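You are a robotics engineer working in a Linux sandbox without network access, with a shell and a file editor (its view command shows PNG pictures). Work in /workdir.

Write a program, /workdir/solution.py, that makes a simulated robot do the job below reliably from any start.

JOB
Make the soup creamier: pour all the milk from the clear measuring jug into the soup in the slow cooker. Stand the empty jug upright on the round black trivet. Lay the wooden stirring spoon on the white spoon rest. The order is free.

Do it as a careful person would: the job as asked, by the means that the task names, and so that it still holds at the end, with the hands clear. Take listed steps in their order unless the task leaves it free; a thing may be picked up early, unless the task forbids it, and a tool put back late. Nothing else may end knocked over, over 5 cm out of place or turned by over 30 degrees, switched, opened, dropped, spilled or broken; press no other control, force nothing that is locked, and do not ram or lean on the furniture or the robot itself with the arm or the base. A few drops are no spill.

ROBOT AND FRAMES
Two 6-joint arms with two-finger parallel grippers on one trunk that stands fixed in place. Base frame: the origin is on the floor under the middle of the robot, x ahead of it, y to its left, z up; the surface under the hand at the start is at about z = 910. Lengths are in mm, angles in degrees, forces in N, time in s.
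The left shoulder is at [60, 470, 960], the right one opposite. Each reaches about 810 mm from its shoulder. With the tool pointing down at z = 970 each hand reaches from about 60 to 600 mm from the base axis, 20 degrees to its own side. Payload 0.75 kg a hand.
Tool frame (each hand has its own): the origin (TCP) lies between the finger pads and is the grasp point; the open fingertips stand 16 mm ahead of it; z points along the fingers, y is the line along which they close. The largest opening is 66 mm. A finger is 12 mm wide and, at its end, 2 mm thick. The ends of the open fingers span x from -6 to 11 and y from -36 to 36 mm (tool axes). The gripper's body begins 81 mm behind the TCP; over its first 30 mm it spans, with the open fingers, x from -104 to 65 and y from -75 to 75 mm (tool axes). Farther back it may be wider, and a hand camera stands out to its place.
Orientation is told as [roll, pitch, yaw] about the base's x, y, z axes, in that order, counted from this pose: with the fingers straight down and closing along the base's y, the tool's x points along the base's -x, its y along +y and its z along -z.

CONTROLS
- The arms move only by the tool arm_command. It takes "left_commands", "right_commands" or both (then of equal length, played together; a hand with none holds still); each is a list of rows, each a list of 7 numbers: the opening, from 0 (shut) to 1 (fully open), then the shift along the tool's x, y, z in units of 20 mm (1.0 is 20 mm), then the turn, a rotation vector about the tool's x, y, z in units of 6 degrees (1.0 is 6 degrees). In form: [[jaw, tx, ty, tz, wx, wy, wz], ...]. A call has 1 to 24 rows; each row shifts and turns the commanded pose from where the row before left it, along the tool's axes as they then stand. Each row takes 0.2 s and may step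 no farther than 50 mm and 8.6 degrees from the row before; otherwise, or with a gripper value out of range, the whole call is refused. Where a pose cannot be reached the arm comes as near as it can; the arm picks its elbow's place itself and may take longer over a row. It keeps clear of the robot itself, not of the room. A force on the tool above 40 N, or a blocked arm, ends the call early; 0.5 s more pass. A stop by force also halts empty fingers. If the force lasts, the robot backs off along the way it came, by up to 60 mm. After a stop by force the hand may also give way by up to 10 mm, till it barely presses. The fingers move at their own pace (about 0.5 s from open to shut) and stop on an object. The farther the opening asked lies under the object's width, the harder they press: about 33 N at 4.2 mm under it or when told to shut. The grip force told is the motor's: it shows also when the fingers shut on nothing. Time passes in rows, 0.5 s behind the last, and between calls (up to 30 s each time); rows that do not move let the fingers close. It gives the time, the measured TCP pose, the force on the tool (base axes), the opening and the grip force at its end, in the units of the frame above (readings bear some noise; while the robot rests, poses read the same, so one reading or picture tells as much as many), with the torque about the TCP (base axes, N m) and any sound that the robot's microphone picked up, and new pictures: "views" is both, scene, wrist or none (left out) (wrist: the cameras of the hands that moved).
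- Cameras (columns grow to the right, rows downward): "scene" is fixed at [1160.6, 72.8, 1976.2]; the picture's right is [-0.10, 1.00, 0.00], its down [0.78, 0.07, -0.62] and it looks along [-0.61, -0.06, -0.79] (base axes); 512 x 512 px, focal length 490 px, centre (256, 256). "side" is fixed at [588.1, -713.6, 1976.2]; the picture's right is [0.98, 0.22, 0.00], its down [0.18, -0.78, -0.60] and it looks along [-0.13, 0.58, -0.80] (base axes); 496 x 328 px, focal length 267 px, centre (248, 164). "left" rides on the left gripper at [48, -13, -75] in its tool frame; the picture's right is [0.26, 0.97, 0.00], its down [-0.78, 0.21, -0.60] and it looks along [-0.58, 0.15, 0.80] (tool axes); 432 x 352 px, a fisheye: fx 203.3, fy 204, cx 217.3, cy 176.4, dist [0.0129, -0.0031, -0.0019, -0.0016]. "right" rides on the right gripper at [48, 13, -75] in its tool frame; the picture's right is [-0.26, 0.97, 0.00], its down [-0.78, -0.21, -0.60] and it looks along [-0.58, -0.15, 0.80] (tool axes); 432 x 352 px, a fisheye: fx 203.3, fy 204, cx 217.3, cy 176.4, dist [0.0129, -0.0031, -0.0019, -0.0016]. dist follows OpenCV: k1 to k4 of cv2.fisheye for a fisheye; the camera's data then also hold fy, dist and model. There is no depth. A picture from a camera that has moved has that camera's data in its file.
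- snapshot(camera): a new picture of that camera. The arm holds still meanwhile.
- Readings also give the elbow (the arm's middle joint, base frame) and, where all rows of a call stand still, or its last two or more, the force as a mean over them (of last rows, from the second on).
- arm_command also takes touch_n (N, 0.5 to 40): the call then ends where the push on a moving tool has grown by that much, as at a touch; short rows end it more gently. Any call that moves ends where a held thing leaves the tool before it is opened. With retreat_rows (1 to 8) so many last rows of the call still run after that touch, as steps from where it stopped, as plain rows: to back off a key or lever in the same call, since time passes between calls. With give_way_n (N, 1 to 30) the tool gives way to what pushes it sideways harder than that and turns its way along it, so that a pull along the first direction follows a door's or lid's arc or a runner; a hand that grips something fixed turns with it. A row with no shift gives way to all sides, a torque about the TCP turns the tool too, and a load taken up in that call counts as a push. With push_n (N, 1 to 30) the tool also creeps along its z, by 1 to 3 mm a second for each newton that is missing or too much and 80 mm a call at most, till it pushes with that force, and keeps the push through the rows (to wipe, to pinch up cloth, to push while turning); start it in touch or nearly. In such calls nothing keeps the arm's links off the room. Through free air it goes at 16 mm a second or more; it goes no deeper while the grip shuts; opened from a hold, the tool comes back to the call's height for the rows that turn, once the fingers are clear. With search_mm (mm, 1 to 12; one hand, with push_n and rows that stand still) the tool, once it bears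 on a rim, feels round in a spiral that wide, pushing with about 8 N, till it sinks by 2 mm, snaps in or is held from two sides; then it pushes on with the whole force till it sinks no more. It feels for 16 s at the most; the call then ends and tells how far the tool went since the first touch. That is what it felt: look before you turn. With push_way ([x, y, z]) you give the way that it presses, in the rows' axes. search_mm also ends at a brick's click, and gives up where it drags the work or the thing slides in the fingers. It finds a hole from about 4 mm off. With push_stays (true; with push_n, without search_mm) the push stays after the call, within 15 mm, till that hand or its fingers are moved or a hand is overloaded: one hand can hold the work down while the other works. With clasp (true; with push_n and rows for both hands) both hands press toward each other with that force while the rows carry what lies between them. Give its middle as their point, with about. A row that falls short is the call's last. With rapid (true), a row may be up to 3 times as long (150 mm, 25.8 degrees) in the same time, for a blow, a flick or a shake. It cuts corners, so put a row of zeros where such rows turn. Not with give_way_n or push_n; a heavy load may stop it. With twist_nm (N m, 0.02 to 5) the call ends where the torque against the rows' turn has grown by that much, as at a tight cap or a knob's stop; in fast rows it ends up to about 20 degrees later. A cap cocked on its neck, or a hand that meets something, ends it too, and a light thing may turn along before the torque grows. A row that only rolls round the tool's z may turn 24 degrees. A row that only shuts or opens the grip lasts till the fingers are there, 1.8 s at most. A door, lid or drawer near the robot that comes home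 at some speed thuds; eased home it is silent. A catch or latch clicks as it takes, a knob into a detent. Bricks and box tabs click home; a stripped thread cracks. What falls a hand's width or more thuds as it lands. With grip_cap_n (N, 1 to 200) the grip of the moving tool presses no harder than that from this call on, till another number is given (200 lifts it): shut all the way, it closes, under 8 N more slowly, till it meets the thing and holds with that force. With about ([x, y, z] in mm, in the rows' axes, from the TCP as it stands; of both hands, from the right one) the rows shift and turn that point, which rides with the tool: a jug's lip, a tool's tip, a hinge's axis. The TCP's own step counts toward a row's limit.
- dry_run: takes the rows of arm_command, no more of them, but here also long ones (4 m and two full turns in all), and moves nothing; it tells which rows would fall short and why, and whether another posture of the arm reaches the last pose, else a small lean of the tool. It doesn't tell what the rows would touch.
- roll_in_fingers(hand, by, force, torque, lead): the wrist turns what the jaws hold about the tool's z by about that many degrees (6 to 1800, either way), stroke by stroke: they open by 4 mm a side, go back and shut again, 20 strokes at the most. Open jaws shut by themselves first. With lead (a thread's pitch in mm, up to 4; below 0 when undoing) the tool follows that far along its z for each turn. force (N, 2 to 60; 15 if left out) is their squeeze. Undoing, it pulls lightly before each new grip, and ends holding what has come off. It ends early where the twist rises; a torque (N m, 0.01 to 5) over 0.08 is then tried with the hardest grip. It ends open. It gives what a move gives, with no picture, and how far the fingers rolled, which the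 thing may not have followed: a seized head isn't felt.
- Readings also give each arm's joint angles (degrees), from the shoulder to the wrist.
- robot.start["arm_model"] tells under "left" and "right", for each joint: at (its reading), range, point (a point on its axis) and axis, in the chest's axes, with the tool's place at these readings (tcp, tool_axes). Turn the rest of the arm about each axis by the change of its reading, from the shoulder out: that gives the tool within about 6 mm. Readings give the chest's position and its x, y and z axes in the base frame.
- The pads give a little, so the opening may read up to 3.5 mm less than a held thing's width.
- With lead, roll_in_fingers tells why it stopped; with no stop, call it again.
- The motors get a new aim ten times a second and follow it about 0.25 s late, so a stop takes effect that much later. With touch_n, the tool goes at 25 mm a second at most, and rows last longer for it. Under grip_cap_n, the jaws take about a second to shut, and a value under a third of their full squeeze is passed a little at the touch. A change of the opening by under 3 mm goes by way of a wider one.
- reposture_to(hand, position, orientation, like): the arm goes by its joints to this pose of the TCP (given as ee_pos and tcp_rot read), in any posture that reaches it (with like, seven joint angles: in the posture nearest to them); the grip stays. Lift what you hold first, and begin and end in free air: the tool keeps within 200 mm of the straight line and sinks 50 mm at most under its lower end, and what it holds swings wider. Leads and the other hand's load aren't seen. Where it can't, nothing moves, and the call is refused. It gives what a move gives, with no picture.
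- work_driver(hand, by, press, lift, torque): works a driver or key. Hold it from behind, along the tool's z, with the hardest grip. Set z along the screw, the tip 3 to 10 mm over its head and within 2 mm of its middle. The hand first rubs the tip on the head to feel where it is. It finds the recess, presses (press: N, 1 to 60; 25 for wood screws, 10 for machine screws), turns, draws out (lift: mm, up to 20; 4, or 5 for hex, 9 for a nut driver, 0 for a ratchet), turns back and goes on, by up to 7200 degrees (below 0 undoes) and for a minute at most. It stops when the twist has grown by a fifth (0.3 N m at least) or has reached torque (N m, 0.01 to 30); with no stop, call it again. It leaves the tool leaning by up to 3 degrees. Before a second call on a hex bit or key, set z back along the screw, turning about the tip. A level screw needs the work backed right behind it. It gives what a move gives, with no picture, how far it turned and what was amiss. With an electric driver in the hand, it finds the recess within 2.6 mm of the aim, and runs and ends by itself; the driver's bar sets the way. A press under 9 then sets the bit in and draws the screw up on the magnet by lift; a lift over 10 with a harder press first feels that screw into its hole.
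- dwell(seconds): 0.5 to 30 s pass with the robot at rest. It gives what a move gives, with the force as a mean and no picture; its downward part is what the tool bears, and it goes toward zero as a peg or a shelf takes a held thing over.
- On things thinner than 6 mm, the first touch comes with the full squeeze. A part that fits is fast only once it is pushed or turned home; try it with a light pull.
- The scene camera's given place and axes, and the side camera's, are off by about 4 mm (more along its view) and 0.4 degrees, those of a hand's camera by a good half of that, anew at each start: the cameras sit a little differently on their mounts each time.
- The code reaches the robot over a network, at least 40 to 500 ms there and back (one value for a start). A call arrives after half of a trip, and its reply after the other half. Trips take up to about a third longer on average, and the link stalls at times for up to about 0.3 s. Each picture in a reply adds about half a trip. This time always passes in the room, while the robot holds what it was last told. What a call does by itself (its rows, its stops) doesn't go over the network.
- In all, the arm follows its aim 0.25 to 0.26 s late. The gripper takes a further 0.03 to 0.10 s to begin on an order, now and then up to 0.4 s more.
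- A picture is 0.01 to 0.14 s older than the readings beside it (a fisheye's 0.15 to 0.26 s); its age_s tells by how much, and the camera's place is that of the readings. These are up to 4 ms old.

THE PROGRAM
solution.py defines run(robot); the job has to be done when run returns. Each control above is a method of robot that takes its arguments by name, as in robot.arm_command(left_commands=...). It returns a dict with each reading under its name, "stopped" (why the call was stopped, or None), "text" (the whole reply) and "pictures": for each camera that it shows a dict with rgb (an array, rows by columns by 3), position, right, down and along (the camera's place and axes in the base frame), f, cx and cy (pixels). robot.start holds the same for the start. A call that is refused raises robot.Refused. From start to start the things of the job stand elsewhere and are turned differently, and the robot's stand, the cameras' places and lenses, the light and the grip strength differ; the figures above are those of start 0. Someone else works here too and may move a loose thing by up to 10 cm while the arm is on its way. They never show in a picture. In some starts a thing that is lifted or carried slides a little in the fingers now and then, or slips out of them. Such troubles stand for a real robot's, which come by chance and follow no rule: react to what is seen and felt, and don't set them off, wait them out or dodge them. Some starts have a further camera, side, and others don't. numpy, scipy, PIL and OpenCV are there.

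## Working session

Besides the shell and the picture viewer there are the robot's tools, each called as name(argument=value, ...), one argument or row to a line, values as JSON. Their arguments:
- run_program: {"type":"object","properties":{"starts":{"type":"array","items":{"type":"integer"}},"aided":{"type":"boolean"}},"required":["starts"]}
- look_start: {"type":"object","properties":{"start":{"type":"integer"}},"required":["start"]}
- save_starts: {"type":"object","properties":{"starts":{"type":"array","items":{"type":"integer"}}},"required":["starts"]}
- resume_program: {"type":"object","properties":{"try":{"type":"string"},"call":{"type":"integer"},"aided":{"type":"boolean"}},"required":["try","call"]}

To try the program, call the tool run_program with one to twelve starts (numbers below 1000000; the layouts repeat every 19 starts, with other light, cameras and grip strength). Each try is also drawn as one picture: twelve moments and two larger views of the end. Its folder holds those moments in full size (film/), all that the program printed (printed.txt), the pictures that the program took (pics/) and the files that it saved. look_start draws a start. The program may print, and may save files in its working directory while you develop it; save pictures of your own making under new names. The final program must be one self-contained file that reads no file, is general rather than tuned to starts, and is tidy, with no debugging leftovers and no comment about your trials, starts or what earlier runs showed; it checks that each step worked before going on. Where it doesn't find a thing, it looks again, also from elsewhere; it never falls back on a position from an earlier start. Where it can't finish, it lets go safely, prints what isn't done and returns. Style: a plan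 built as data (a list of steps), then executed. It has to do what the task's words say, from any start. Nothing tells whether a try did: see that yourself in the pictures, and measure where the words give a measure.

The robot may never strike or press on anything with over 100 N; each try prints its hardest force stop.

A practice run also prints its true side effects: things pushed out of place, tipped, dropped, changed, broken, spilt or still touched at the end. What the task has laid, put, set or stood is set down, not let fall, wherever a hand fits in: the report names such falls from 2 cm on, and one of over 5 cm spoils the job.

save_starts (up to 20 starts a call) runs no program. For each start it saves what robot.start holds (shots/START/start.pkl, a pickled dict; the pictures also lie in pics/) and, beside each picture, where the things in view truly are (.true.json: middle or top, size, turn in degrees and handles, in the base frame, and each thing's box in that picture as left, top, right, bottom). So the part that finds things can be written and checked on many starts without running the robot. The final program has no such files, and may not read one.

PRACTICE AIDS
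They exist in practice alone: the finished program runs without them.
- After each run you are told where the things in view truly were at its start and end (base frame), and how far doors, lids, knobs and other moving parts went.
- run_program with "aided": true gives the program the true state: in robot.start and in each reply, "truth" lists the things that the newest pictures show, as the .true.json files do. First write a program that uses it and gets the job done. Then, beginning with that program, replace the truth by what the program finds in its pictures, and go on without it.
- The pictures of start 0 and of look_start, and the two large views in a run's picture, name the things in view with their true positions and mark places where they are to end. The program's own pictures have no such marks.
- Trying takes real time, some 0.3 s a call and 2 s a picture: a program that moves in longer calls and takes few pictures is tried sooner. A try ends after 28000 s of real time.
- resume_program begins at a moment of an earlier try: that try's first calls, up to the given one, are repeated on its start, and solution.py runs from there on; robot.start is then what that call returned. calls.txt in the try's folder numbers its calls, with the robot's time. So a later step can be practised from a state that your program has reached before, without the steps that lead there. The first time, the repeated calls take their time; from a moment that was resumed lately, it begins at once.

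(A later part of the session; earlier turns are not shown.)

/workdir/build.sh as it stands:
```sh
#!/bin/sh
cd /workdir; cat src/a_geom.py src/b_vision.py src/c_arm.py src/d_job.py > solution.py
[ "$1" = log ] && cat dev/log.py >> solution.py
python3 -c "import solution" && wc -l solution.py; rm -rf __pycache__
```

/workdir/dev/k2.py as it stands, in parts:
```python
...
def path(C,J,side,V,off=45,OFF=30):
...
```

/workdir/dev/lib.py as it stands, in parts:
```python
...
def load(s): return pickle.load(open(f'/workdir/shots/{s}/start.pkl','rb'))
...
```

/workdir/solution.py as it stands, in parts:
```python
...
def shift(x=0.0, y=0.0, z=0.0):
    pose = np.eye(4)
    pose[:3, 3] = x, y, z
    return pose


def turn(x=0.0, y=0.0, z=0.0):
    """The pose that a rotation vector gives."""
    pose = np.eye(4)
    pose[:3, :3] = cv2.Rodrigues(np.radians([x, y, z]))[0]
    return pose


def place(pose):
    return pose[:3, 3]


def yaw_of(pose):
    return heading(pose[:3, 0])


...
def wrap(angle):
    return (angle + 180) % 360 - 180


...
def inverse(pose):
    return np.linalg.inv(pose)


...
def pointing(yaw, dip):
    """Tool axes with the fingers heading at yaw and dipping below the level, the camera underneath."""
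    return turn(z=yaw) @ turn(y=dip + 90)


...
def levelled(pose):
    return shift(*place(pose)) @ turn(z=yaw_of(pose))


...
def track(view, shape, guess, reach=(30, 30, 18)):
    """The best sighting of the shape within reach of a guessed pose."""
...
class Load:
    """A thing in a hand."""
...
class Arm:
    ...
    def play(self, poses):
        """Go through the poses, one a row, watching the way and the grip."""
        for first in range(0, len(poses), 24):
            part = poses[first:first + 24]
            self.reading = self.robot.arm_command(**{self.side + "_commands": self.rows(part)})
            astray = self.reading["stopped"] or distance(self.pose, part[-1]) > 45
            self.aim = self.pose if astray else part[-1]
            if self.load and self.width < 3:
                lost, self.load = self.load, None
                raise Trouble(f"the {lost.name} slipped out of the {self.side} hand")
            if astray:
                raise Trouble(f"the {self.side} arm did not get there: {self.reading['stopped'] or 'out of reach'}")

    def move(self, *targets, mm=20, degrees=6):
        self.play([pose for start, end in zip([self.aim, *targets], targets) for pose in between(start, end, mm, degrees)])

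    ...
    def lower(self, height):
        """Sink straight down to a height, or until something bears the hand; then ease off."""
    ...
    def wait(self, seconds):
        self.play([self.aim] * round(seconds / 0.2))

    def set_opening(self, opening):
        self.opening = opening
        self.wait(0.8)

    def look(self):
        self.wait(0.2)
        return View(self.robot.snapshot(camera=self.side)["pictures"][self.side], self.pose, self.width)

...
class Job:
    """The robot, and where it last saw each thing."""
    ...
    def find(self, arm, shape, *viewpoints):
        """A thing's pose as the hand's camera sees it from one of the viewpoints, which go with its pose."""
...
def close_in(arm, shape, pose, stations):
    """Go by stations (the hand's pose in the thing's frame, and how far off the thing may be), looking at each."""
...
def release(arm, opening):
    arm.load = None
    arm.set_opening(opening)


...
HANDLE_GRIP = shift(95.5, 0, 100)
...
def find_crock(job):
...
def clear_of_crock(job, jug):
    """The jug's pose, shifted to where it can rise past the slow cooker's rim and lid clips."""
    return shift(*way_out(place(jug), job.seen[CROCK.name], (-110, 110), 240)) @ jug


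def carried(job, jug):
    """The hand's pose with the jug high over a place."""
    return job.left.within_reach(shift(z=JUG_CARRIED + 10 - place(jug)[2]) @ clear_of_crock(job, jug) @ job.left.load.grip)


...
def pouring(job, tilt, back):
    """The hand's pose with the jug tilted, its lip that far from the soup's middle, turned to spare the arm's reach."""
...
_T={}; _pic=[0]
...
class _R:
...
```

```bash
cd /workdir && grep -n -A32 '== pick_up_jug' runs/009_start7/printed.txt | cut -c1-250 | head -70; head -5 runs/009_start5/calls.txt; sed -n '95,125p' runs/009_start5/calls.txt | cut -c1-200
```

```text
132:== pick_up_jug
133-   #48 scene search measuring jug [376.2 148.5 913.8  89.5  -0.2  -0. ] merit 0.81 fit 0.81 shown 1.00 col 1.00 true [380. 151. 983.] yaw 90.0 tilt 1 z [909.0, 1056.0]
134-   #49 side search measuring jug [376.8 148.6 910.9  89.3  -0.3  -0.1] merit 0.87 fit 0.87 shown 0.70 col 0.99 true [380. 151. 983.] yaw 90.0 tilt 1 z [909.0, 1056.0]
135-   left move t 283 [ 208.2  149.7 1179.7] err [-1.5  1.1 -2.8] F [0.8, 12.4, -11.0] w 66.0 q [ 86.  -6.  82. -40.  98.  78.]   
136-   #50 left spot measuring jug [362.8 160.4 898.9  88.    1.7   2.9] merit 0.82 fit 0.82 shown 1.00 col 1.00 true [380. 151. 983.] yaw 90.0 tilt 1 z [909.0, 1056.0]
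137-   left move t 289 [ 257.7  255.7 1101.5] err [-2.4 -3.8 -3.5] F [0.0, -11.5, 5.4] w 66.0 q [ 75. -26. 119. -44.  77.  79.]   
138-   #51 left track measuring jug [366.1 160.1 895.4  98.    1.2   2.7] merit 0.83 fit 0.83 shown 0.87 col 1.00 true [380. 151. 983.] yaw 90.0 tilt 1 z [909.0, 1056.0]
139-   left move t 294 [ 268.6  239.4 1027.4] err [0.5 0.3 0.9] F [2.7, 0.4, 4.0] w 66.0 q [ 86.  -8. 134. -73.  83. 124.]   
140-   #52 left track measuring jug [379.4 167.3 898.1  90.4   2.7   1.9] merit 0.75 fit 0.75 shown 0.63 col 1.00 true [380. 151. 983.] yaw 90.0 tilt 1 z [909.0, 1056.0]
141-   #53 left track measuring jug [385.4 163.9 900.4  94.8   2.1   1.8] merit 0.62 fit 0.78 shown 0.48 col 1.00 true [380. 151. 983.] yaw 90.0 tilt 1 z [909.0, 1056.0]
142-   #54 left track measuring jug [386.1 160.7 900.3  95.5   1.8   1.2] merit 0.44 fit 0.82 shown 0.32 col 0.98 true [381. 150. 983.] yaw 90.0 tilt 1 z [909.0, 1056.0]
143-   left move t 315 [ 386.4  253.2 1026.9] err [ -0.4   0.6 -16.1] F [-0.4, -2.2, -13.7] w 8.5 q [ 60.  -5. 132. -89.  60. 116.]  true [384.2 151.  998. ] yaw 91.0 tilt 6 z [916.0, 1080.0] 
144-   left move t 319 [ 379.8  252.4 1288.2] err [-2.7 -0.5 -5.8] F [-3.2, 10.3, -14.1] w 8.4 q [ 62. -15.  89. -68.  74.  65.]  true [ 388.7  154.1 1262. ] yaw 97.0 tilt 8 z [1174.0, 1349.0] 
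145-== pour_milk
146-   left move t 324 [ 489.   441.1 1273.8] err [-2.6 -0.3 -7.2] F [-11.6, 2.5, -10.6] w 6.4 q [ 22. -16.  94. -58.  51.  57.]  true [ 515.8  344.8 1248. ] yaw 110.0 tilt 7 z [1164.0, 1331.0] 
147-   #55 scene search slow cooker [645.  242.7 914.8  75.9   0.2   0.1] merit 0.87 fit 0.87 shown 1.00 col 0.98 true [ 650.  250. 1055.] yaw 76.0 tilt 0 z [984.0, 1127.0]
148-   #56 side search slow cooker [656.9 246.2 922.8  76.    0.2   0.4] merit 0.88 fit 0.88 shown 1.00 col 0.99 true [ 650.  250. 1055.] yaw 76.0 tilt 0 z [984.0, 1127.0]
149-   left move t 334 [ 614.   380.6 1349.4] err [ 0.9 -1.8 -8.1] F [-19.5, 6.9, -18.6] w 6.2 q [ 21.  13.  49. -49.  51. -19.]  true [ 607.5  345.  1271. ] yaw 92.0 tilt 63 z [1160.0, 1383.0] 
150-   left move t 346 [ 632.2  252.8 1330.2] err [ 14.8  -4.6 -25.5] F [23.5, -10.1, 12.0] w 6.1 q [  21.   13.   60.   -4.   16. -101.]  true [ 655.8  300.2 1263. ] yaw -119.0 tilt 106 z [1156.0, 1370.0] 
151-   left move t 351 [ 631.   252.6 1330.9] err [ 13.6  -4.8 -24.8] F [17.8, -7.9, 8.1] w 6.1 q [  21.   13.   60.   -4.   16. -101.]  true [ 654.8  300.2 1264. ] yaw -119.0 tilt 106 z [1157.0, 1370.0] 
152-   left move t 360 [ 517.5  432.5 1268.6] err [  7.   -1.8 -12.4] F [14.5, -5.4, 7.4] w 5.2 q [ 21. -10.  88. -57.  51.  57.]  true [ 543.   334.9 1243. ] yaw 111.0 tilt 4 z [1164.0, 1323.0] 
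153-== stand_jug
154-   #57 scene search trivet [416.8 -80.6 913.1  -2.    0.2   0.2] merit 0.96 fit 0.96 shown 1.00 col 0.98 true [420. -80. 920.] yaw 90.0 tilt 0 z [911.0, 929.0]
155-   #58 side search trivet [422.  -81.6 909.2   0.6   0.   -0.2] merit 0.88 fit 0.88 shown 1.00 col 0.96 true [420. -80. 920.] yaw 90.0 tilt 0 z [911.0, 929.0]
156-   right move t 366 [ 328.4 -269.1 1225.9] err [-1.5 -2.1 -2.4] F [-7.8, -4.4, -10.1] w 66.3 q [ 22. -20.  87.  26.  83. -39.]   
157-   #59 right spot trivet [418.3 -87.2 913.4  -1.4   1.2   0.7] merit 0.97 fit 0.97 shown 1.00 col 0.96 true [420. -80. 920.] yaw 90.0 tilt 0 z [911.0, 929.0]
158-   left move t 377 [ 465.5   -5.4 1072.7] err [ 0.  -1.4 -0.3] F [-0.7, -2.0, 4.6] w 4.8 q [ 59.  22.  86. -90.  31.  99.]  true [ 400.4  -92.4 1043. ] yaw 62.0 tilt 2 z [967.0, 1119.0] 
159-   #60 right track measuring jug (empty) [398.6 -94.2 971.7  61.6   1.8   0.2] merit 0.63 fit 0.63 shown 0.99 col 1.00 true [ 400.2  -92.2 1042. ] yaw 61.0 tilt 2 z [966.0, 1118.0]
160-   #60 right spot trivet [417.8 -87.6 915.4  -0.7   0.9   1.1] merit 0.92 fit 0.92 shown 1.00 col 0.97 true [420. -80. 920.] yaw 90.0 tilt 0 z [911.0, 929.0]
161-   #61 right track measuring jug (empty) [413.9 -88.1 968.9  60.3   0.3   1.7] merit 0.60 fit 0.60 shown 1.00 col 1.00 true [ 417.2  -84.2 1043. ] yaw 61.0 tilt 3 z [966.0, 1119.0]
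162-   #61 right spot trivet [417.9 -86.4 915.2  -0.8  -1.1  -0.1] merit 0.93 fit 0.93 shown 1.00 col 0.97 true [420. -80. 920.] yaw 90.0 tilt 0 z [911.0, 929.0]
163-   lower to 1008.0
164-   left lower t 393 [ 485.7    2.1 1070.5] err [ 1.7 -2.3 -9.3] F [4.5, -7.0, 0.4] w 4.7 q [ 56.  23.  85. -92.  28. 100.]  true [ 417.2  -83.2 1042. ] yaw 61.0 tilt 2 z [966.0, 1119.0] 
1 0.2 s snapshot
2 1.9 s snapshot
3 5.0 s arm_command
4 5.8 s arm_command
5 5.8 s snapshot
95 109.2 s arm_command
96 109.9 s arm_command
97 110.7 s arm_command
98 111.5 s arm_command
99 112.2 s arm_command
100 112.3 s snapshot
101 114.1 s arm_command
102 115.2 s arm_command
103 117.4 s arm_command
104 121.4 s arm_command
105 127.0 s arm_command
106 127.1 s snapshot
107 127.6 s snapshot
108 134.2 s arm_command
109 135.5 s arm_command
110 141.5 s arm_command
111 144.0 s arm_command
112 146.4 s arm_command
113 149.9 s arm_command
114 150.0 s snapshot
115 150.4 s snapshot
116 150.9 s snapshot
117 151.7 s snapshot
118 157.1 s arm_command
119 157.9 s arm_command
120 157.9 s snapshot
121 159.7 s arm_command
122 160.4 s arm_command
123 160.5 s snapshot
124 163.3 s arm_command
125 164.1 s arm_command
```

```bash
cd /workdir && cut -c1-220 runs/007_start0/printed.txt | sed -n '1,75p'; cat > dev/t6.py <<'E'
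import sys,pickle; sys.path.insert(0,'.')
from solution import *
for run,ns in(('009_start5',(22,23,24)),('009_start7',(52,53,54))):
    for e in pickle.load(open(f'runs/{run}/log.pkl','rb')):
        if e['n'] in ns:
            g=inverse(e['pose'])@e['tool']; print(run,e['n'],place(g),g[:3,2].round(2).tolist(),g[:3,1].round(2).tolist(),e['opening'])
E
python3 dev/t6.py
```

```text
left hand would fall short: row 3, 4 (row 3: the arm can't take that pose from this posture; short by 12.0 mm and 5.0 degrees; another posture of the arm reaches the last pose)
look t 4.6 p [ 302.7  246.6 1034.4] err [-0.   0.1  3.7 -0.3  0.2  0. ] F [2.7, -0.5, 5.6] T [-0.08, 0.33, -0.33] w 66.0 0.0 q [ 77.4 -13.5 140.1 -84.8  70.9 124.2] []
[ -9.5 -15.6   4.1  -0.   -0.4   1.2] 0.5792591717141052
pre t 9.4 p [ 324.4  229.6 1025.3] err [-1.6  1.4 -0.9  0.7 -0.3  0.2] F [-4.8, 7.3, -1.7] T [0.1, -0.34, 0.23] w 66.0 0.0 q [ 73.8  -6.9 136.1 -87.6  69.5 126.6] []
[ -9.7 -15.    4.    0.1   0.2  -0.8] 0.6223812008130368
in t 15.7 p [ 374.7  233.4 1011.8] err [-1.2  2.2 -1.3  0.5 -0.2  0.3] F [-9.2, 9.1, 2.0] T [0.05, -0.19, 0.38] w 36.1 0.1 q [ 62.6  -3.6 135.2 -97.1  59.4 129.2] []
in t 16.8 p [ 376.9  231.4 1013.3] err [-0.2  2.4 -1.1  0.5 -0.4  0.3] F [-7.1, 10.0, 0.8] T [-0.02, -0.22, 0.33] w 36.0 0.0 q [ 62.3  -3.5 134.7 -97.3  58.9 129.2] []
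[ -9.1 -15.2   1.2   0.4  -0.1  -0.4] 0.4426307367526996 0.32315022
    TRUE {'name': 'measuring jug', 'centre': [382.0, 162.0, 983.0], 'size': [173.0, 120.0, 145.0], 'yaw': 89.0, 'tilt': 0, 'foot_top_z': [910.0, 1056.0], 'handles': [[383.0, 243.0, 990.0]]}
shut t 22.9 p [ 378.   230.6 1014.1] err [ 0.9  1.6 -0.3  0.4 -0.5  0.2] F [-3.81, 2.7, 1.34] T [-0.02, -0.14, 0.25] w 8.7 32.8 q [ 62.2  -3.4 134.5 -97.4  58.7 129.3] []
[-11.7 -15.6   1.2   0.   -1.4  -6.9] 0.33316451732048347 0.26395652
    TRUE {'name': 'measuring jug', 'centre': [382.0, 161.0, 983.0], 'size': [173.0, 120.0, 145.0], 'yaw': 89.0, 'tilt': 1, 'foot_top_z': [909.0, 1056.0], 'handles': [[383.0, 242.0, 989.0]]}
lift t 28.7 p [ 378.3  229.6 1018.5] err [  1.2   0.6 -10.9   1.7   0.3   0.1] F [0.74, -1.87, -10.35] T [0.06, -0.35, 0.21] w 8.6 33.3 q [ 62.2  -4.1 133.5 -95.5  58.3 125.6] []
[-6.7  1.5 -2.4  0.8 -1.4 -4.8] 0.3511597292181272 0.2690583
    TRUE {'name': 'measuring jug', 'centre': [382.0, 161.0, 985.0], 'size': [173.0, 120.0, 145.0], 'yaw': 89.0, 'tilt': 2, 'foot_top_z': [910.0, 1060.0], 'handles': [[383.0, 241.0, 994.0]]}
lift t 34.4 p [ 378.3  229.9 1029.1] err [  1.2   0.9 -15.3   3.    0.9   0.2] F [0.81, -2.08, -13.15] T [0.33, -0.22, 0.17] w 8.6 33.1 q [ 62.2  -5.5 132.2 -92.9  58.1 120.7] []
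[-6.3  3.9 -2.   2.9  3.4  3. ] 0.3187587570412786 0.27942824
    TRUE {'name': 'measuring jug', 'centre': [385.0, 163.0, 989.0], 'size': [173.0, 120.0, 145.0], 'yaw': 91.0, 'tilt': 6, 'foot_top_z': [908.0, 1071.0], 'handles': [[383.0, 242.0, 1005.0]]}
lift t 40.8 p [ 378.4  228.9 1058.4] err [  1.3  -0.1 -16.    3.1   0.9   0.1] F [0.73, -2.97, -12.77] T [0.37, -0.21, 0.21] w 8.7 32.9 q [ 62.3  -8.9 129.1 -88.8  58.  112.8] []
[ 1.   4.7 -6.8  2.7  0.4  7. ] 0.26680173644997424 0.279564
    TRUE {'name': 'measuring jug', 'centre': [387.0, 162.0, 1016.0], 'size': [173.0, 120.0, 145.0], 'yaw': 92.0, 'tilt': 7, 'foot_top_z': [933.0, 1100.0], 'handles': [[383.0, 241.0, 1033.0]]}
up t 47.2 p [ 377.3  224.8 1260.7] err [ 0.2 -4.2 -9.3  2.1  0.5 -0.2] F [-2.5, 5.5, -12.4] T [0.19, -0.26, -0.31] w 8.7 32.7 q [ 62.7 -15.5  95.9 -67.8  66.4  69.8] []
    TRUE {'name': 'measuring jug', 'centre': [384.0, 153.0, 1217.0], 'size': [173.0, 120.0, 145.0], 'yaw': 91.0, 'tilt': 6, 'foot_top_z': [1135.0, 1299.0], 'handles': [[382.0, 233.0, 1232.0]]}
over t 53.1 p [ 494.5  448.3 1293.4] err [-0.6 -2.4 -6.5  0.9  1.5 -0. ] F [-12.3, 2.3, -13.2] T [0.35, 0.34, 0.45] w 8.7 32.8 q [ 20.8 -13.7  88.  -56.4  53.5  39.4] []
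    TRUE {'name': 'measuring jug', 'centre': [522.0, 392.0, 1231.0], 'size': [173.0, 120.0, 145.0], 'yaw': 110.0, 'tilt': 20, 'foot_top_z': [1132.0, 1330.0], 'handles': [[496.0, 461.0, 1266.0]]}
pour 35 t 58.9 p [ 570.8  423.2 1317. ] err [ 2.4 -0.7 -7.2  0.5  0.8  0.2] F [-14.21, 7.17, -16.32] T [0.25, -0.23, -0.21] w 8.7 33.3 q [ 20.4   2.5  67.1 -56.   54.2  16.1] []
   jug centre wanted [ 580.7  374.4 1254.9] 0.886
    TRUE {'name': 'measuring jug', 'centre': [588.0, 386.0, 1237.0], 'size': [173.0, 120.0, 145.0], 'yaw': 105.0, 'tilt': 39, 'foot_top_z': [1124.0, 1349.0], 'handles': [[572.0, 442.0, 1293.0]]}
pour 50 t 65.8 p [ 590.1  406.7 1322.1] err [ 0.8  0.1 -7.3 -0.1  1.   0.4] F [-11.4, 4.0, -10.3] T [-0.05, 0.28, 0.33] w 8.7 33.3 q [ 20.5   5.4  64.  -55.6  50.3   0.4] []
   jug centre wanted [ 593.4  375.6 1249.3] 0.898
    TRUE {'name': 'measuring jug', 'centre': [599.0, 388.0, 1233.0], 'size': [173.0, 120.0, 145.0], 'yaw': 98.0, 'tilt': 53, 'foot_top_z': [1119.0, 1347.0], 'handles': [[592.0, 430.0, 1302.0]]}
pour 60 t 72.0 p [ 607.3  387.4 1324.2] err [ 2.7 -1.  -8.4  0.1  1.2  0.7] F [-10.06, 3.95, -8.56] T [-0.05, 0.31, 0.33] w 8.7 33.0 q [ 20.7   8.   61.6 -54.2  45.9 -11.1] []
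   jug centre wanted [ 605.1  371.5 1248.2] 0.905
    TRUE {'name': 'measuring jug', 'centre': [613.0, 382.0, 1232.0], 'size': [173.0, 120.0, 145.0], 'yaw': 92.0, 'tilt': 62, 'foot_top_z': [1121.0, 1344.0], 'handles': [[612.0, 413.0, 1307.0]]}
pour 68 t 78.0 p [ 617.4  368.5 1330.2] err [ 2.3 -1.4 -8.2  0.   1.3  0.3] F [-16.81, 4.92, -14.22] T [0.02, 0.3, 0.37] w 8.6 32.4 q [ 20.7   9.2  59.8 -51.   41.2 -22.1] []
   jug centre wanted [ 614.8  364.9 1252.6] 0.912
    TRUE {'name': 'measuring jug', 'centre': [623.0, 375.0, 1238.0], 'size': [173.0, 120.0, 145.0], 'yaw': 86.0, 'tilt': 70, 'foot_top_z': [1131.0, 1346.0], 'handles': [[624.0, 396.0, 1316.0]]}
pour 76 t 84.0 p [ 625.6  348.5 1334.5] err [ 2.4  0.  -7.1  0.   1.   0.5] F [-15.26, 5.34, -12.03] T [0.04, 0.29, 0.38] w 8.3 33.4 q [ 20.6  10.1  59.3 -47.4  35.3 -32.9] []
   jug centre wanted [ 624.4  355.3 1255.9] 0.914
    TRUE {'name': 'measuring jug', 'centre': [634.0, 366.0, 1244.0], 'size': [173.0, 120.0, 145.0], 'yaw': 80.0, 'tilt': 77, 'foot_top_z': [1142.0, 1345.0], 'handles': [[635.0, 376.0, 1324.0]]}
pour 84 t 90.0 p [ 628.5  325.7 1336.3] err [ 2.5  0.4 -5.6 -0.1  0.8  0.6] F [-5.78, 2.35, -2.9] T [-0.02, 0.36, 0.3] w 8.3 32.7 q [ 20.7  10.2  60.3 -43.   28.9 -44.1] []
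   jug centre wanted [ 631.5  343.3 1258. ] 0.909
    TRUE {'name': 'measuring jug', 'centre': [642.0, 353.0, 1248.0], 'size': [173.0, 120.0, 145.0], 'yaw': 75.0, 'tilt': 85, 'foot_top_z': [1154.0, 1341.0], 'handles': [[641.0, 354.0, 1329.0]]}
pour 92 t 96.4 p [ 628.7  298.8 1337. ] err [ 5.  -2.7 -7.   0.1  0.8  0.2] F [3.92, -3.82, 4.15] T [0.03, 0.35, 0.26] w 8.3 32.5 q [ 20.7  10.3  61.6 -33.7  21.9 -60. ] []
   jug centre wanted [ 636.1  329.2 1263.5] 0.903
    TRUE {'name': 'measuring jug', 'centre': [650.0, 335.0, 1252.0], 'size': [173.0, 120.0, 145.0], 'yaw': -117.0, 'tilt': 92, 'foot_top_z': [1163.0, 1342.0], 'handles': [[645.0, 326.0, 1332.0]]}
pour 100 t 102.7 p [ 626.1  272.8 1331.5] err [ 10.4  -6.  -16.3   0.3   1.8  -0. ] F [12.33, -7.61, 7.94] T [0.1, 0.46, 0.16] w 8.3 32.9 q [ 20.7  10.3  63.5 -16.4  16.  -83.8] []
   jug centre wanted [ 636.9  314.1 1272.3] 0.896
    TRUE {'name': 'measuring jug', 'centre': [655.0, 316.0, 1253.0], 'size': [173.0, 120.0, 145.0], 'yaw': -118.0, 'tilt': 100, 'foot_top_z': [1154.0, 1352.0], 'handles': [[644.0, 298.0, 1331.0]]}
pour 110 t 109.1 p [ 612.6  247.7 1324.1] err [ 14.1  -6.3 -23.7   0.8   2.4  -0.1] F [20.3, -5.44, 8.11] T [0.15, 0.39, -0.1] w 8.3 32.7 q [  20.7    8.7   68.2   19.7   11.1 -128.4] []
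   jug centre wanted [ 631.9  296.  1280.6] 0.878
    TRUE {'name': 'measuring jug', 'centre': [653.0, 296.0, 1255.0], 'size': [173.0, 120.0, 145.0], 'yaw': -126.0, 'tilt': 109, 'foot_top_z': [1147.0, 1364.0], 'handles': [[632.0, 269.0, 1329.0]]}
back t 121.7 p [ 481.9  447.5 1254.8] err [  7.7  -3.1 -10.2   0.7   1.4   0.3] F [11.2, -5.4, 6.9] T [0.08, 0.31, 0.31] w 8.3 32.8 q [ 20.6 -18.2  99.3 -58.9  48.2  60.5] []
    TRUE {'name': 'measuring jug', 'centre': [515.0, 380.0, 1214.0], 'size': [173.0, 120.0, 145.0], 'yaw': 112.0, 'tilt': 3, 'foot_top_z': [1136.0, 1292.0], 'handles': [[484.0, 454.0, 1225.0]]}
above t 136.6 p [ 464.3    5.3 1064.1] err [  4.3  -3.6 -18.8   2.    0.4  -0.1] F [5.4, -7.9, -1.7] T [0.01, 0.21, -0.41] w 8.3 33.4 q [ 58.5  20.7  89.2 -93.3  30.7 103.2] []
    TRUE {'name': 'measuring jug', 'centre': [441.0, -59.0, 1030.0], 'size': [173.0, 120.0, 145.0], 'yaw': 66.0, 'tilt': 3, 'foot_top_z': [952.0, 1108.0], 'handles': [[473.0, 15.0, 1039.0]]}
down t 141.3 p [ 463.7    6.1 1062.3] err [  3.7  -2.8 -15.6   1.8   0.3  -0.1] F [7.11, -9.02, -0.14] T [0.07, 0.15, -0.32] w 8.3 32.8 q [ 58.5  20.7  89.7 -94.4  30.8 104.5] []
    {'name': 'measuring jug', 'centre': [441.0, -58.0, 1028.0], 'size': [173.0, 120.0, 145.0], 'yaw': 66.0, 'tilt': 3, 'foot_top_z': [951.0, 1106.0], 'handles': [[473.0, 15.0, 1038.0]]}
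down t 143.8 p [ 463.4    6.2 1061.8] err [  3.4  -2.7 -11.1   1.5  -0.1  -0.2] F [3.64, -8.42, 0.68] T [0.11, -0.07, 0.22] w 8.3 33.1 q [ 58.5  20.7  90.2 -96.2  30.8 106.4] []
    {'name': 'measuring jug', 'centre': [441.0, -58.0, 1028.0], 'size': [173.0, 120.0, 145.0], 'yaw': 66.0, 'tilt': 4, 'foot_top_z': [950.0, 1106.0], 'handles': [[473.0, 15.0, 1038.0]]}
down t 146.4 p [ 462.9    6.4 1060.9] err [ 2.9 -2.5 -7.   1.1 -0.3 -0.4] F [2.65, -4.53, 2.27] T [0.09, 0.05, -0.02] w 8.3 33.1 q [ 58.5  20.7  90.7 -97.7  30.8 108.2] []
    {'name': 'measuring jug', 'centre': [440.0, -58.0, 1027.0], 'size': [173.0, 120.0, 145.0], 'yaw': 66.0, 'tilt': 4, 'foot_top_z': [949.0, 1106.0], 'handles': [[473.0, 15.0, 1036.0]]}
down t 149.0 p [ 462.7    6.3 1060.2] err [ 2.7 -2.6 -2.7  0.9 -0.5 -0.3] F [1.59, -1.76, 3.54] T [0.11, 0.15, -0.3] w 8.3 33.0 q [ 58.5  20.7  90.9 -98.7  30.8 109.3] []
    {'name': 'measuring jug', 'centre': [440.0, -58.0, 1027.0], 'size': [173.0, 120.0, 145.0], 'yaw': 66.0, 'tilt': 4, 'foot_top_z': [949.0, 1105.0], 'handles': [[473.0, 15.0, 1036.0]]}
down t 151.6 p [ 462.2    7.3 1056.6] err [ 2.2 -1.6 -1.3  0.7 -0.6 -0.4] F [1.53, -1.07, 3.96] T [0.1, 0.17, -0.37] w 8.3 32.8 q [  58.5   20.8   91.7 -100.2   30.9  111.1] []
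    {'name': 'measuring jug', 'centre': [440.0, -57.0, 1024.0], 'size': [173.0, 120.0, 145.0], 'yaw': 66.0, 'tilt': 4, 'foot_top_z': [945.0, 1102.0], 'handles': [[472.0, 16.0, 1032.0]]}
down t 154.1 p [ 462.     7.5 1052. ] err [ 2.  -1.4 -0.9  0.7 -0.5 -0.3] F [1.49, -0.59, 3.82] T [0.11, 0.19, -0.34] w 8.3 32.2 q [  58.5   21.1   92.2 -101.6   31.2  112.7] []
    {'name': 'measuring jug', 'centre': [440.0, -57.0, 1019.0], 'size': [173.0, 120.0, 145.0], 'yaw': 66.0, 'tilt': 4, 'foot_top_z': [941.0, 1097.0], 'handles': [[472.0, 17.0, 1028.0]]}
down t 156.6 p [ 461.8    8.  1045.5] err [ 1.8 -0.9 -2.4  0.8 -0.5 -0.2] F [-0.01, 2.57, 2.95] T [0.12, 0.15, -0.37] w 8.3 33.0 q [  58.5   21.5   92.8 -103.1   31.4  114.5] []
    {'name': 'measuring jug', 'centre': [440.0, -56.0, 1012.0], 'size': [173.0, 120.0, 145.0], 'yaw': 66.0, 'tilt': 4, 'foot_top_z': [934.0, 1091.0], 'handles': [[472.0, 17.0, 1021.0]]}
down t 159.2 p [ 461.9    7.5 1041.2] err [ 1.9 -1.4 -1.7  0.7 -0.5 -0.2] F [1.45, -0.44, 4.21] T [0.09, 0.24, -0.34] w 8.3 32.7 q [  58.5   21.9   93.  -104.2   31.6  115.8] []
    {'name': 'measuring jug', 'centre': [440.0, -57.0, 1008.0], 'size': [173.0, 120.0, 145.0], 'yaw': 66.0, 'tilt': 4, 'foot_top_z': [930.0, 1087.0], 'handles': [[472.0, 17.0, 1017.0]]}
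down t 161.8 p [ 462.2    7.2 1036.6] err [ 2.2 -1.7 -1.3  0.4 -0.4 -0.2] F [1.49, -0.14, 4.73] T [0.08, 0.29, -0.36] w 8.3 32.8 q [  58.5   22.3   93.3 -105.4   31.8  117.6] []
    {'name': 'measuring jug', 'centre': [440.0, -57.0, 1005.0], 'size': [173.0, 120.0, 145.0], 'yaw': 66.0, 'tilt': 4, 'foot_top_z': [927.0, 1083.0], 'handles': [[472.0, 16.0, 1013.0]]}
down t 164.4 p [ 462.5    7.  1035.3] err [ 2.5 -1.9  2.4 -0.1 -0.4 -0. ] F [0.95, 0.88, 5.29] T [0.0, 0.37, -0.31] w 8.1 33.0 q [  58.5   22.5   93.5 -106.4   32.   119.1] []
009_start5 22 [ 95.1 -82.6 120.8] [-0.06, 0.96, -0.27] [-1.0, -0.06, 0.02] 66.2
009_start5 23 [ 95.1 -43.5 113.4] [0.01, 0.97, -0.26] [-1.0, 0.01, -0.0] 66.2
009_start5 24 [98.2  3.9 99.2] [0.0, 0.97, -0.26] [-1.0, 0.0, -0.0] 35.9
009_start7 52 [ 78.8 114.6 121.5] [0.12, -0.95, -0.27] [0.99, 0.14, -0.03] 66.0
009_start7 53 [101.1  40.9 110.2] [-0.07, -0.96, -0.26] [1.0, -0.08, 0.02] 66.0
009_start7 54 [98.3 -5.7 99.3] [-0.01, -0.96, -0.27] [1.0, -0.01, 0.01] 36.0
```

```bash
cd /workdir && ls runs/009_start5/pics | sed -n '40,56p'; ls runs/007_start0/pics | head -30; cat dev/mont.py
```

```text
083_scene.png
084_side.json
084_side.png
085_scene.json
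085_scene.png
086_side.json
086_side.png
090_left.json
090_left.png
098_left.json
098_left.png
102_left.json
102_left.png
109_left.json
109_left.png
118_left.json
118_left.png
000_left.json
000_left.png
000_right.json
000_right.png
000_scene.json
000_scene.png
000_side.json
000_side.png
005_left.json
005_left.png
009_left.json
009_left.png
015_left.json
015_left.png
016_scene.json
016_scene.png
020_left.json
020_left.png
021_scene.json
021_scene.png
025_left.json
025_left.png
026_scene.json
026_scene.png
030_left.json
030_left.png
031_scene.json
031_scene.png
035_left.json
035_left.png
import sys
from PIL import Image,ImageDraw
# usage: mont.py cols scale files...
cols=int(sys.argv[1]); sc=float(sys.argv[2]); fs=sys.argv[3:]
ims=[Image.open(f).convert('RGB') for f in fs]
ims=[i.resize((int(i.width*sc),int(i.height*sc)),Image.BICUBIC) for i in ims]
w=max(i.width for i in ims);h=max(i.height for i in ims)
W=Image.new('RGB',(w*cols,h*((len(ims)+cols-1)//cols)))
for k,i in enumerate(ims):
    ImageDraw.Draw(i).text((3,3),'/'.join(fs[k].split('/')[-3::2]),fill=(255,255,0)); W.paste(i,((k%cols)*w,(k//cols)*h))
W.save('/workdir/dev/c.png')
```

```bash
cd /workdir && cat > dev/e5.py <<'E'

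def _rel(arm):
    o=_T['measuring jug']; J=shift(*o['centre'])@turn(z=o['yaw'])@shift(x=-14,z=-72.5)
    return place(inverse(J)@arm.pose),o['tilt'],o['yaw']
def run(robot):
    robot=_R(robot); job=Job(robot); arm=job.left
    find_crock(job)
    jug = levelled(job.find(arm, job.jug, jug_view))
    across_handle = min((-90, 90), key=lambda yaw: abs(wrap(yaw_of(jug) + yaw - 10)))
    steep, grip = (HANDLE_GRIP @ pointing(across_handle, dip) for dip in (45, 15))
    jug = close_in(arm, job.jug, jug, [(steep @ shift(z=-150), 27), (grip @ shift(z=-95), 21), (grip @ shift(z=-45), 12)])
    arm.set_opening(36.0)
    for d in (-14,-10,-6,-2,2,6,12):
        jug = close_in(arm, job.jug, jug, [(grip @ shift(z=d), 9)])
        arm.set_opening(0); arm.wait(0.6); w=arm.width; arm.look()
        print('DEPTH',d,'w',w,'cam',place(inverse(jug)@arm.pose),'true',*_rel(arm))
        arm.set_opening(30)
    for d in (-6,-2,4):
        jug = close_in(arm, job.jug, jug, [(grip @ shift(z=-45), 21),(grip @ shift(z=d), 12)])
        arm.set_opening(0); arm.wait(0.6); arm.look()
        print('LIFT',d,'w',arm.width,'cam',place(inverse(jug)@arm.pose),'true',*_rel(arm))
        arm.load=Load('measuring jug',grip@shift(z=d),jug); low=arm.aim
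        def rep(t): arm.look(); print('  CARRY',t,'w',arm.width,'true',*_rel(arm))
        arm.move(shift(z=40) @ arm.aim, mm=5); rep('40')
        arm.move(shift(z=60) @ clear_of_crock(job, jug) @ arm.load.grip, carried(job, jug), mm=15); rep('up')
        for k in range(2):
            arm.move(pouring(job, 0, 60), mm=12, degrees=3); rep('over')
            arm.move(*(pouring(job, tilt, 40) for tilt in range(0, 41, 10)), mm=10, degrees=3); rep('tilt')
            arm.move(pouring(job, 0, 60), mm=15, degrees=4); rep('back')
            arm.move(carried(job, jug), mm=15, degrees=4); rep('home')
        above = shift(z=45) @ jug
        arm.move(clear_of_crock(job, above) @ arm.load.grip, above @ arm.load.grip, mm=15, degrees=4); rep('above')
        arm.lower(place(jug)[2] + 80); release(arm,38)
        arm.move(arm.aim@shift(z=-45),mm=6)
        jug=levelled(track(arm.look(),job.jug,jug).pose)
E
./build.sh log; cat dev/e5.py >> solution.py; sed -i 's/self.width < 3:/self.width < 0.5:/' solution.py
```

```text
1063 solution.py
```

run_program(
  starts=[5,7],
  aided=true,
)

```text
start 5: the program ran to its end; ended at 349 s after 307 calls; force stops 0; side effects: none; picture: runs/010_start5/film.png
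truly, at the start (base frame, mm): measuring jug middle [337.0, 74.0, 983.0], turned -87.0 degrees; stoneware crock middle [600.0, 200.0, 1055.0], turned 76.0 degrees; trivet middle [370.0, -130.0, 920.0], turned 90.0 degrees; wooden spoon middle [329.0, -405.0, 917.0], turned 80.0 degrees; spoon rest middle [488.0, -404.0, 925.0], turned -95.0 degrees; pepper shaker middle [310.0, -630.0, 954.0], turned 130.0 degrees; carrot piece middle [540.0, 301.0, 1094.0], turned 76.0 degrees; potato chunk middle [543.0, 299.0, 1072.0], turned 76.0 degrees; potato chunk middle [533.0, 261.0, 1093.0], turned 76.0 degrees; potato chunk middle [542.0, 261.0, 1072.0], turned 76.0 degrees; melting cheese piece middle [576.0, 298.0, 1097.0], turned 76.0 degrees; beef crumble middle [550.0, 263.0, 1094.0], turned 76.0 degrees; carrot piece middle [524.0, 223.0, 1093.0], turned 76.0 degrees; potato chunk middle [541.0, 261.0, 1040.0], turned 76.0 degrees; potato chunk middle [603.0, 316.0, 1100.0], turned 76.0 degrees; potato chunk middle [580.0, 288.0, 1071.0], turned 76.0 degrees
truly, at the end (base frame, mm): measuring jug middle [317.0, 87.0, 983.0], turned -90.0 degrees; stoneware crock middle [600.0, 200.0, 1055.0], turned 76.0 degrees; trivet middle [370.0, -130.0, 920.0], turned 90.0 degrees; wooden spoon middle [329.0, -405.0, 917.0], turned 80.0 degrees; spoon rest middle [488.0, -404.0, 925.0], turned -95.0 degrees; pepper shaker middle [310.0, -630.0, 954.0], turned 130.0 degrees; left lid clip middle [552.0, -16.0, 1111.0], turned to 16.0 degrees (shut 90.0, open 16.0); potato chunk middle [570.0, 125.0, 1008.0], turned 76.0 degrees; potato chunk middle [571.0, 124.0, 1042.0], turned 76.0 degrees; potato chunk middle [570.0, 125.0, 1072.0], turned 76.0 degrees; potato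 chunk middle [568.0, 125.0, 1095.0], turned 76.0 degrees; carrot piece middle [524.0, 223.0, 1093.0], turned 76.0 degrees; potato chunk middle [540.0, 224.0, 1010.0], turned 76.0 degrees; beef chunk middle [538.0, 226.0, 1044.0], turned 76.0 degrees; potato chunk middle [614.0, 104.0, 1007.0], turned 76.0 degrees; potato chunk middle [539.0, 225.0, 1072.0], turned 76.0 degrees
truly, parts that move: left lid clip turns from 90 (shut) to 16 (open) degrees: 16 at the start, 16 to 16 on the way, 16 at the end
7.7 1051.5] err [-0.5 -2.1 -5.4] F [-0.9, -4.1, 3.4] w 5.1 q [ 82.  28.  81. -82.  77. 112.]  true [ 315.8   95.  1011. ] yaw -89.0 tilt 4 z [932.0, 1090.0] 
   left lower t 336 [ 325.8   -7.3 1047.8] err [-0.4 -1.7 -5.1] F [-0.4, -3.9, 3.7] w 5.1 q [ 82.  29.  82. -82.  77. 112.]  true [ 315.8   95.  1007. ] yaw -89.0 tilt 4 z [928.0, 1086.0] 
   left lower t 337 [ 325.9   -7.4 1043. ] err [-0.3 -1.8 -5.9] F [-0.6, -4.5, 3.5] w 4.6 q [ 82.  29.  82. -82.  77. 113.]  true [ 312.8   95.  1005. ] yaw -89.0 tilt 5 z [924.0, 1085.0] 
   left lower t 338 [ 326.1   -7.5 1039.5] err [-0.1 -1.9 -5.4] F [-0.8, -2.4, 3.2] w 4.5 q [ 82.  29.  82. -82.  76. 114.]  true [ 312.8   95.  1001. ] yaw -89.0 tilt 5 z [920.0, 1082.0] 
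   left lower t 339 [ 326.1   -7.1 1035.4] err [-0.1 -1.5 -5.5] F [-0.8, -3.9, 2.2] w 4.2 q [ 81.  30.  83. -82.  76. 114.]  true [312.8  95.  997. ] yaw -89.0 tilt 5 z [916.0, 1078.0] 
   left lower t 340 [ 326.2   -6.9 1031.1] err [ 0.  -1.3 -5.8] F [-0.2, -3.8, 3.8] w 4.2 q [ 81.  30.  83. -82.  76. 115.]  true [312.8  96.  993. ] yaw -89.0 tilt 5 z [912.0, 1073.0] 
   left lower t 340 [ 326.4   -7.3 1027.6] err [ 0.2 -1.7 -5.3] F [0.1, -3.7, 2.6] w 4.2 q [ 81.  30.  83. -83.  76. 116.]  true [312.8  95.  989. ] yaw -89.0 tilt 5 z [908.0, 1070.0] 
   left lower t 341 [ 326.4   -6.7 1025.1] err [ 0.2 -1.1 -3.8] F [-0.2, -3.4, 3.0] w 4.2 q [ 81.  30.  84. -83.  76. 116.]  true [313.8  96.  987. ] yaw -89.0 tilt 5 z [906.0, 1067.0] 
   left lower t 342 [ 326.7   -7.6 1023.9] err [ 0.5 -2.  -1. ] F [-0.3, -4.5, 5.1] w 4.4 q [ 81.  31.  84. -83.  76. 116.]  true [313.8  96.  986. ] yaw -89.0 tilt 4 z [907.0, 1066.0] 
   left lower t 343 [ 326.8   -7.6 1023.1] err [ 0.6 -2.   2.2] F [-0.1, -4.3, 7.0] w 4.4 q [ 81.  31.  84. -84.  76. 116.]  true [315.  96. 986.] yaw -90.0 tilt 4 z [907.0, 1064.0] 
   left lower t 344 [ 326.6   -8.2 1021.4] err [ 0.4 -2.6  4.5] F [-0.2, -6.1, 8.9] w 4.4 q [ 82.  31.  84. -84.  76. 116.]  true [315.  96. 985.] yaw -90.0 tilt 3 z [908.0, 1062.0] 
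   left lower t 344 [ 326.5   -8.3 1021.2] err [ 0.3 -2.7 -1.2] F [-1.2, 4.0, 3.3] w 4.4 q [ 82.  31.  84. -84.  76. 116.]  true [315.  96. 985.] yaw -90.0 tilt 3 z [908.0, 1062.0] 
   left move t 348 [ 284.6   -8.6 1014.6] err [  2.5  -4.5 -17.1] F [1.8, -15.9, -2.6] w 38.7 q [ 86.  31.  85. -82.  81. 117.]   
   #67 left track measuring jug [321.2  87.3 915.6 -91.9  -3.3  -2.3] merit 0.80 fit 0.83 shown 0.58 col 1.00 true [317. 101. 983.] yaw -90.0 tilt 1 z [910.0, 1057.0]

start 7: the program crashed; ended at 312 s after 202 calls; force stops 0; side effects: none; picture: runs/010_start7/film.png
truly, at the start (base frame, mm): measuring jug middle [380.0, 165.0, 983.0], turned 90.0 degrees; stoneware crock middle [650.0, 250.0, 1055.0], turned 76.0 degrees; trivet middle [420.0, -80.0, 920.0], turned 90.0 degrees; wooden spoon middle [399.0, -350.0, 917.0], turned 90.0 degrees; spoon rest middle [522.0, -301.0, 925.0], turned -77.0 degrees; pepper shaker middle [360.0, -580.0, 954.0], turned 130.0 degrees; carrot piece middle [590.0, 351.0, 1094.0], turned 76.0 degrees; potato chunk middle [583.0, 311.0, 1093.0], turned 76.0 degrees; potato chunk middle [593.0, 349.0, 1072.0], turned 76.0 degrees; potato chunk middle [592.0, 311.0, 1072.0], turned 76.0 degrees; carrot piece middle [574.0, 273.0, 1093.0], turned 76.0 degrees; beef crumble middle [600.0, 313.0, 1094.0], turned 76.0 degrees; potato chunk middle [591.0, 311.0, 1040.0], turned 76.0 degrees; melting cheese piece middle [626.0, 348.0, 1097.0], turned 76.0 degrees; potato chunk middle [589.0, 275.0, 1072.0], turned 76.0 degrees; slow cooker cord middle [348.0, 345.0, 822.0]
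truly, at the end (base frame, mm): measuring jug middle [417.0, 153.0, 983.0], turned 86.0 degrees; stoneware crock middle [650.0, 250.0, 1055.0], turned 76.0 degrees; trivet middle [420.0, -80.0, 920.0], turned 90.0 degrees; wooden spoon middle [399.0, -350.0, 917.0], turned 90.0 degrees; spoon rest middle [522.0, -301.0, 925.0], turned -77.0 degrees; carrot piece middle [574.0, 273.0, 1093.0], turned 76.0 degrees; beef chunk middle [588.0, 276.0, 1044.0], turned 76.0 degrees; potato chunk middle [590.0, 274.0, 1010.0], turned 76.0 degrees; potato chunk middle [589.0, 275.0, 1072.0], turned 76.0 degrees; potato chunk middle [583.0, 311.0, 1093.0], turned 76.0 degrees; potato chunk middle [591.0, 311.0, 1040.0], turned 76.0 degrees; potato chunk middle [597.0, 263.0, 1094.0], turned 76.0 degrees; potato chunk middle [592.0, 311.0, 1072.0], turned 76.0 degrees; pepper shaker middle [360.0, -580.0, 954.0], turned 130.0 degrees; slow cooker cord middle [348.0, 345.0, 822.0]; beef crumble middle [600.0, 313.0, 1094.0], turned 76.0 degrees
truly, parts that move: left lid clip turns from 90 (shut) to 16 (open) degrees: 16 at the start, 16 to 16 on the way, 16 at the end; right lid clip turns from 90 (shut) to 16 (open) degrees: 16 at the start, 16 to 16 on the way, 16 at the end
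 -4. 125. -83.  67. 113.]  true [405.5 137.1 999. ] yaw 96.0 tilt 7 z [916.0, 1083.0] 
  CARRY above w 8.5 true [ 99.7  16.9 123.5] 7 96.0
   lower to 980.1
   left lower t 306 [ 378.5  234.3 1047.6] err [-1.7 -1.2  2.1] F [-1.4, -1.5, 3.3] w 8.5 q [ 64.  -4. 125. -83.  67. 114.]  true [405.5 137.1 996. ] yaw 96.0 tilt 7 z [913.0, 1080.0] 
   left lower t 307 [ 378.9  234.1 1043.8] err [-1.3 -1.4  2.3] F [-2.4, -1.9, 3.7] w 8.5 q [ 64.  -3. 125. -84.  67. 115.]  true [406.5 137.1 992. ] yaw 96.0 tilt 7 z [909.0, 1076.0] 
   left lower t 308 [ 379.6  233.9 1041.2] err [-0.6 -1.6  3.7] F [-2.9, -1.8, 4.1] w 8.5 q [ 64.  -3. 126. -84.  67. 116.]  true [406.5 136.1 990. ] yaw 96.0 tilt 7 z [907.0, 1073.0] 
   left lower t 309 [ 379.7  234.1 1038.5] err [-0.5 -1.4  5. ] F [-1.4, -0.6, 5.1] w 8.5 q [ 64.  -2. 126. -85.  67. 117.]  true [407.5 135.1 989. ] yaw 96.0 tilt 6 z [908.0, 1070.0] 
   left lower t 310 [ 379.8  234.  1035.3] err [-0.4 -1.5  5.8] F [-1.8, -1.7, 5.3] w 8.3 q [ 64.  -2. 126. -85.  67. 118.]  true [408.7 134.1 988. ] yaw 97.0 tilt 4 z [908.0, 1067.0] 
   left lower t 312 [ 380.1  233.9 1031.6] err [0. 0. 0.] F [-0.3, 2.8, -1.5] w 0.0 q [ 64.  -2. 127. -85.  67. 119.] stopped in row 1 (left hand): the held thing left the tool; the commanded pose is now the measured one  
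Traceback (most recent call last):
  File "solution.py", line 1096, in run
    arm.lower(place(jug)[2] + 80); release(arm,38)
    ~~~~~~~~~^^^^^^^^^^^^^^^^^^^^
  File "solution.py", line 1040, in _l
    try: _lower(self,h)
         ~~~~~~^^^^^^^^
  File "solution.py", line 588, in lower
    self.move(shift(z=-min(4, heights[-1][1] - height)) @ self.aim)
    ~~~~~~~~~^^^^^^^^^^^^^^^^^^^^^^^^^^^^^^^^^^^^^^^^^^^^^^^^^^^^^^
  File "solution.py", line 568, in move
    self.play([pose for start, end in zip([self.aim, *targets], targets) for pose in between(start, end, mm, degrees)])
    ~~~~~~~~~^^^^^^^^^^^^^^^^^^^^^^^^^^^^^^^^^^^^^^^^^^^^^^^^^^^^^^^^^^^^^^^^^^^^^^^^^^^^^^^^^^^^^^^^^^^^^^^^^^^^^^^^^^
  File "solution.py", line 1033, in _p
    try: _play(self,poses)
         ~~~~~^^^^^^^^^^^^
  File "solution.py", line 563, in play
    raise Trouble(f"the {lost.name} slipped out of the {self.side} hand")
<run_path>.Trouble: the measuring jug slipped out of the left hand
```

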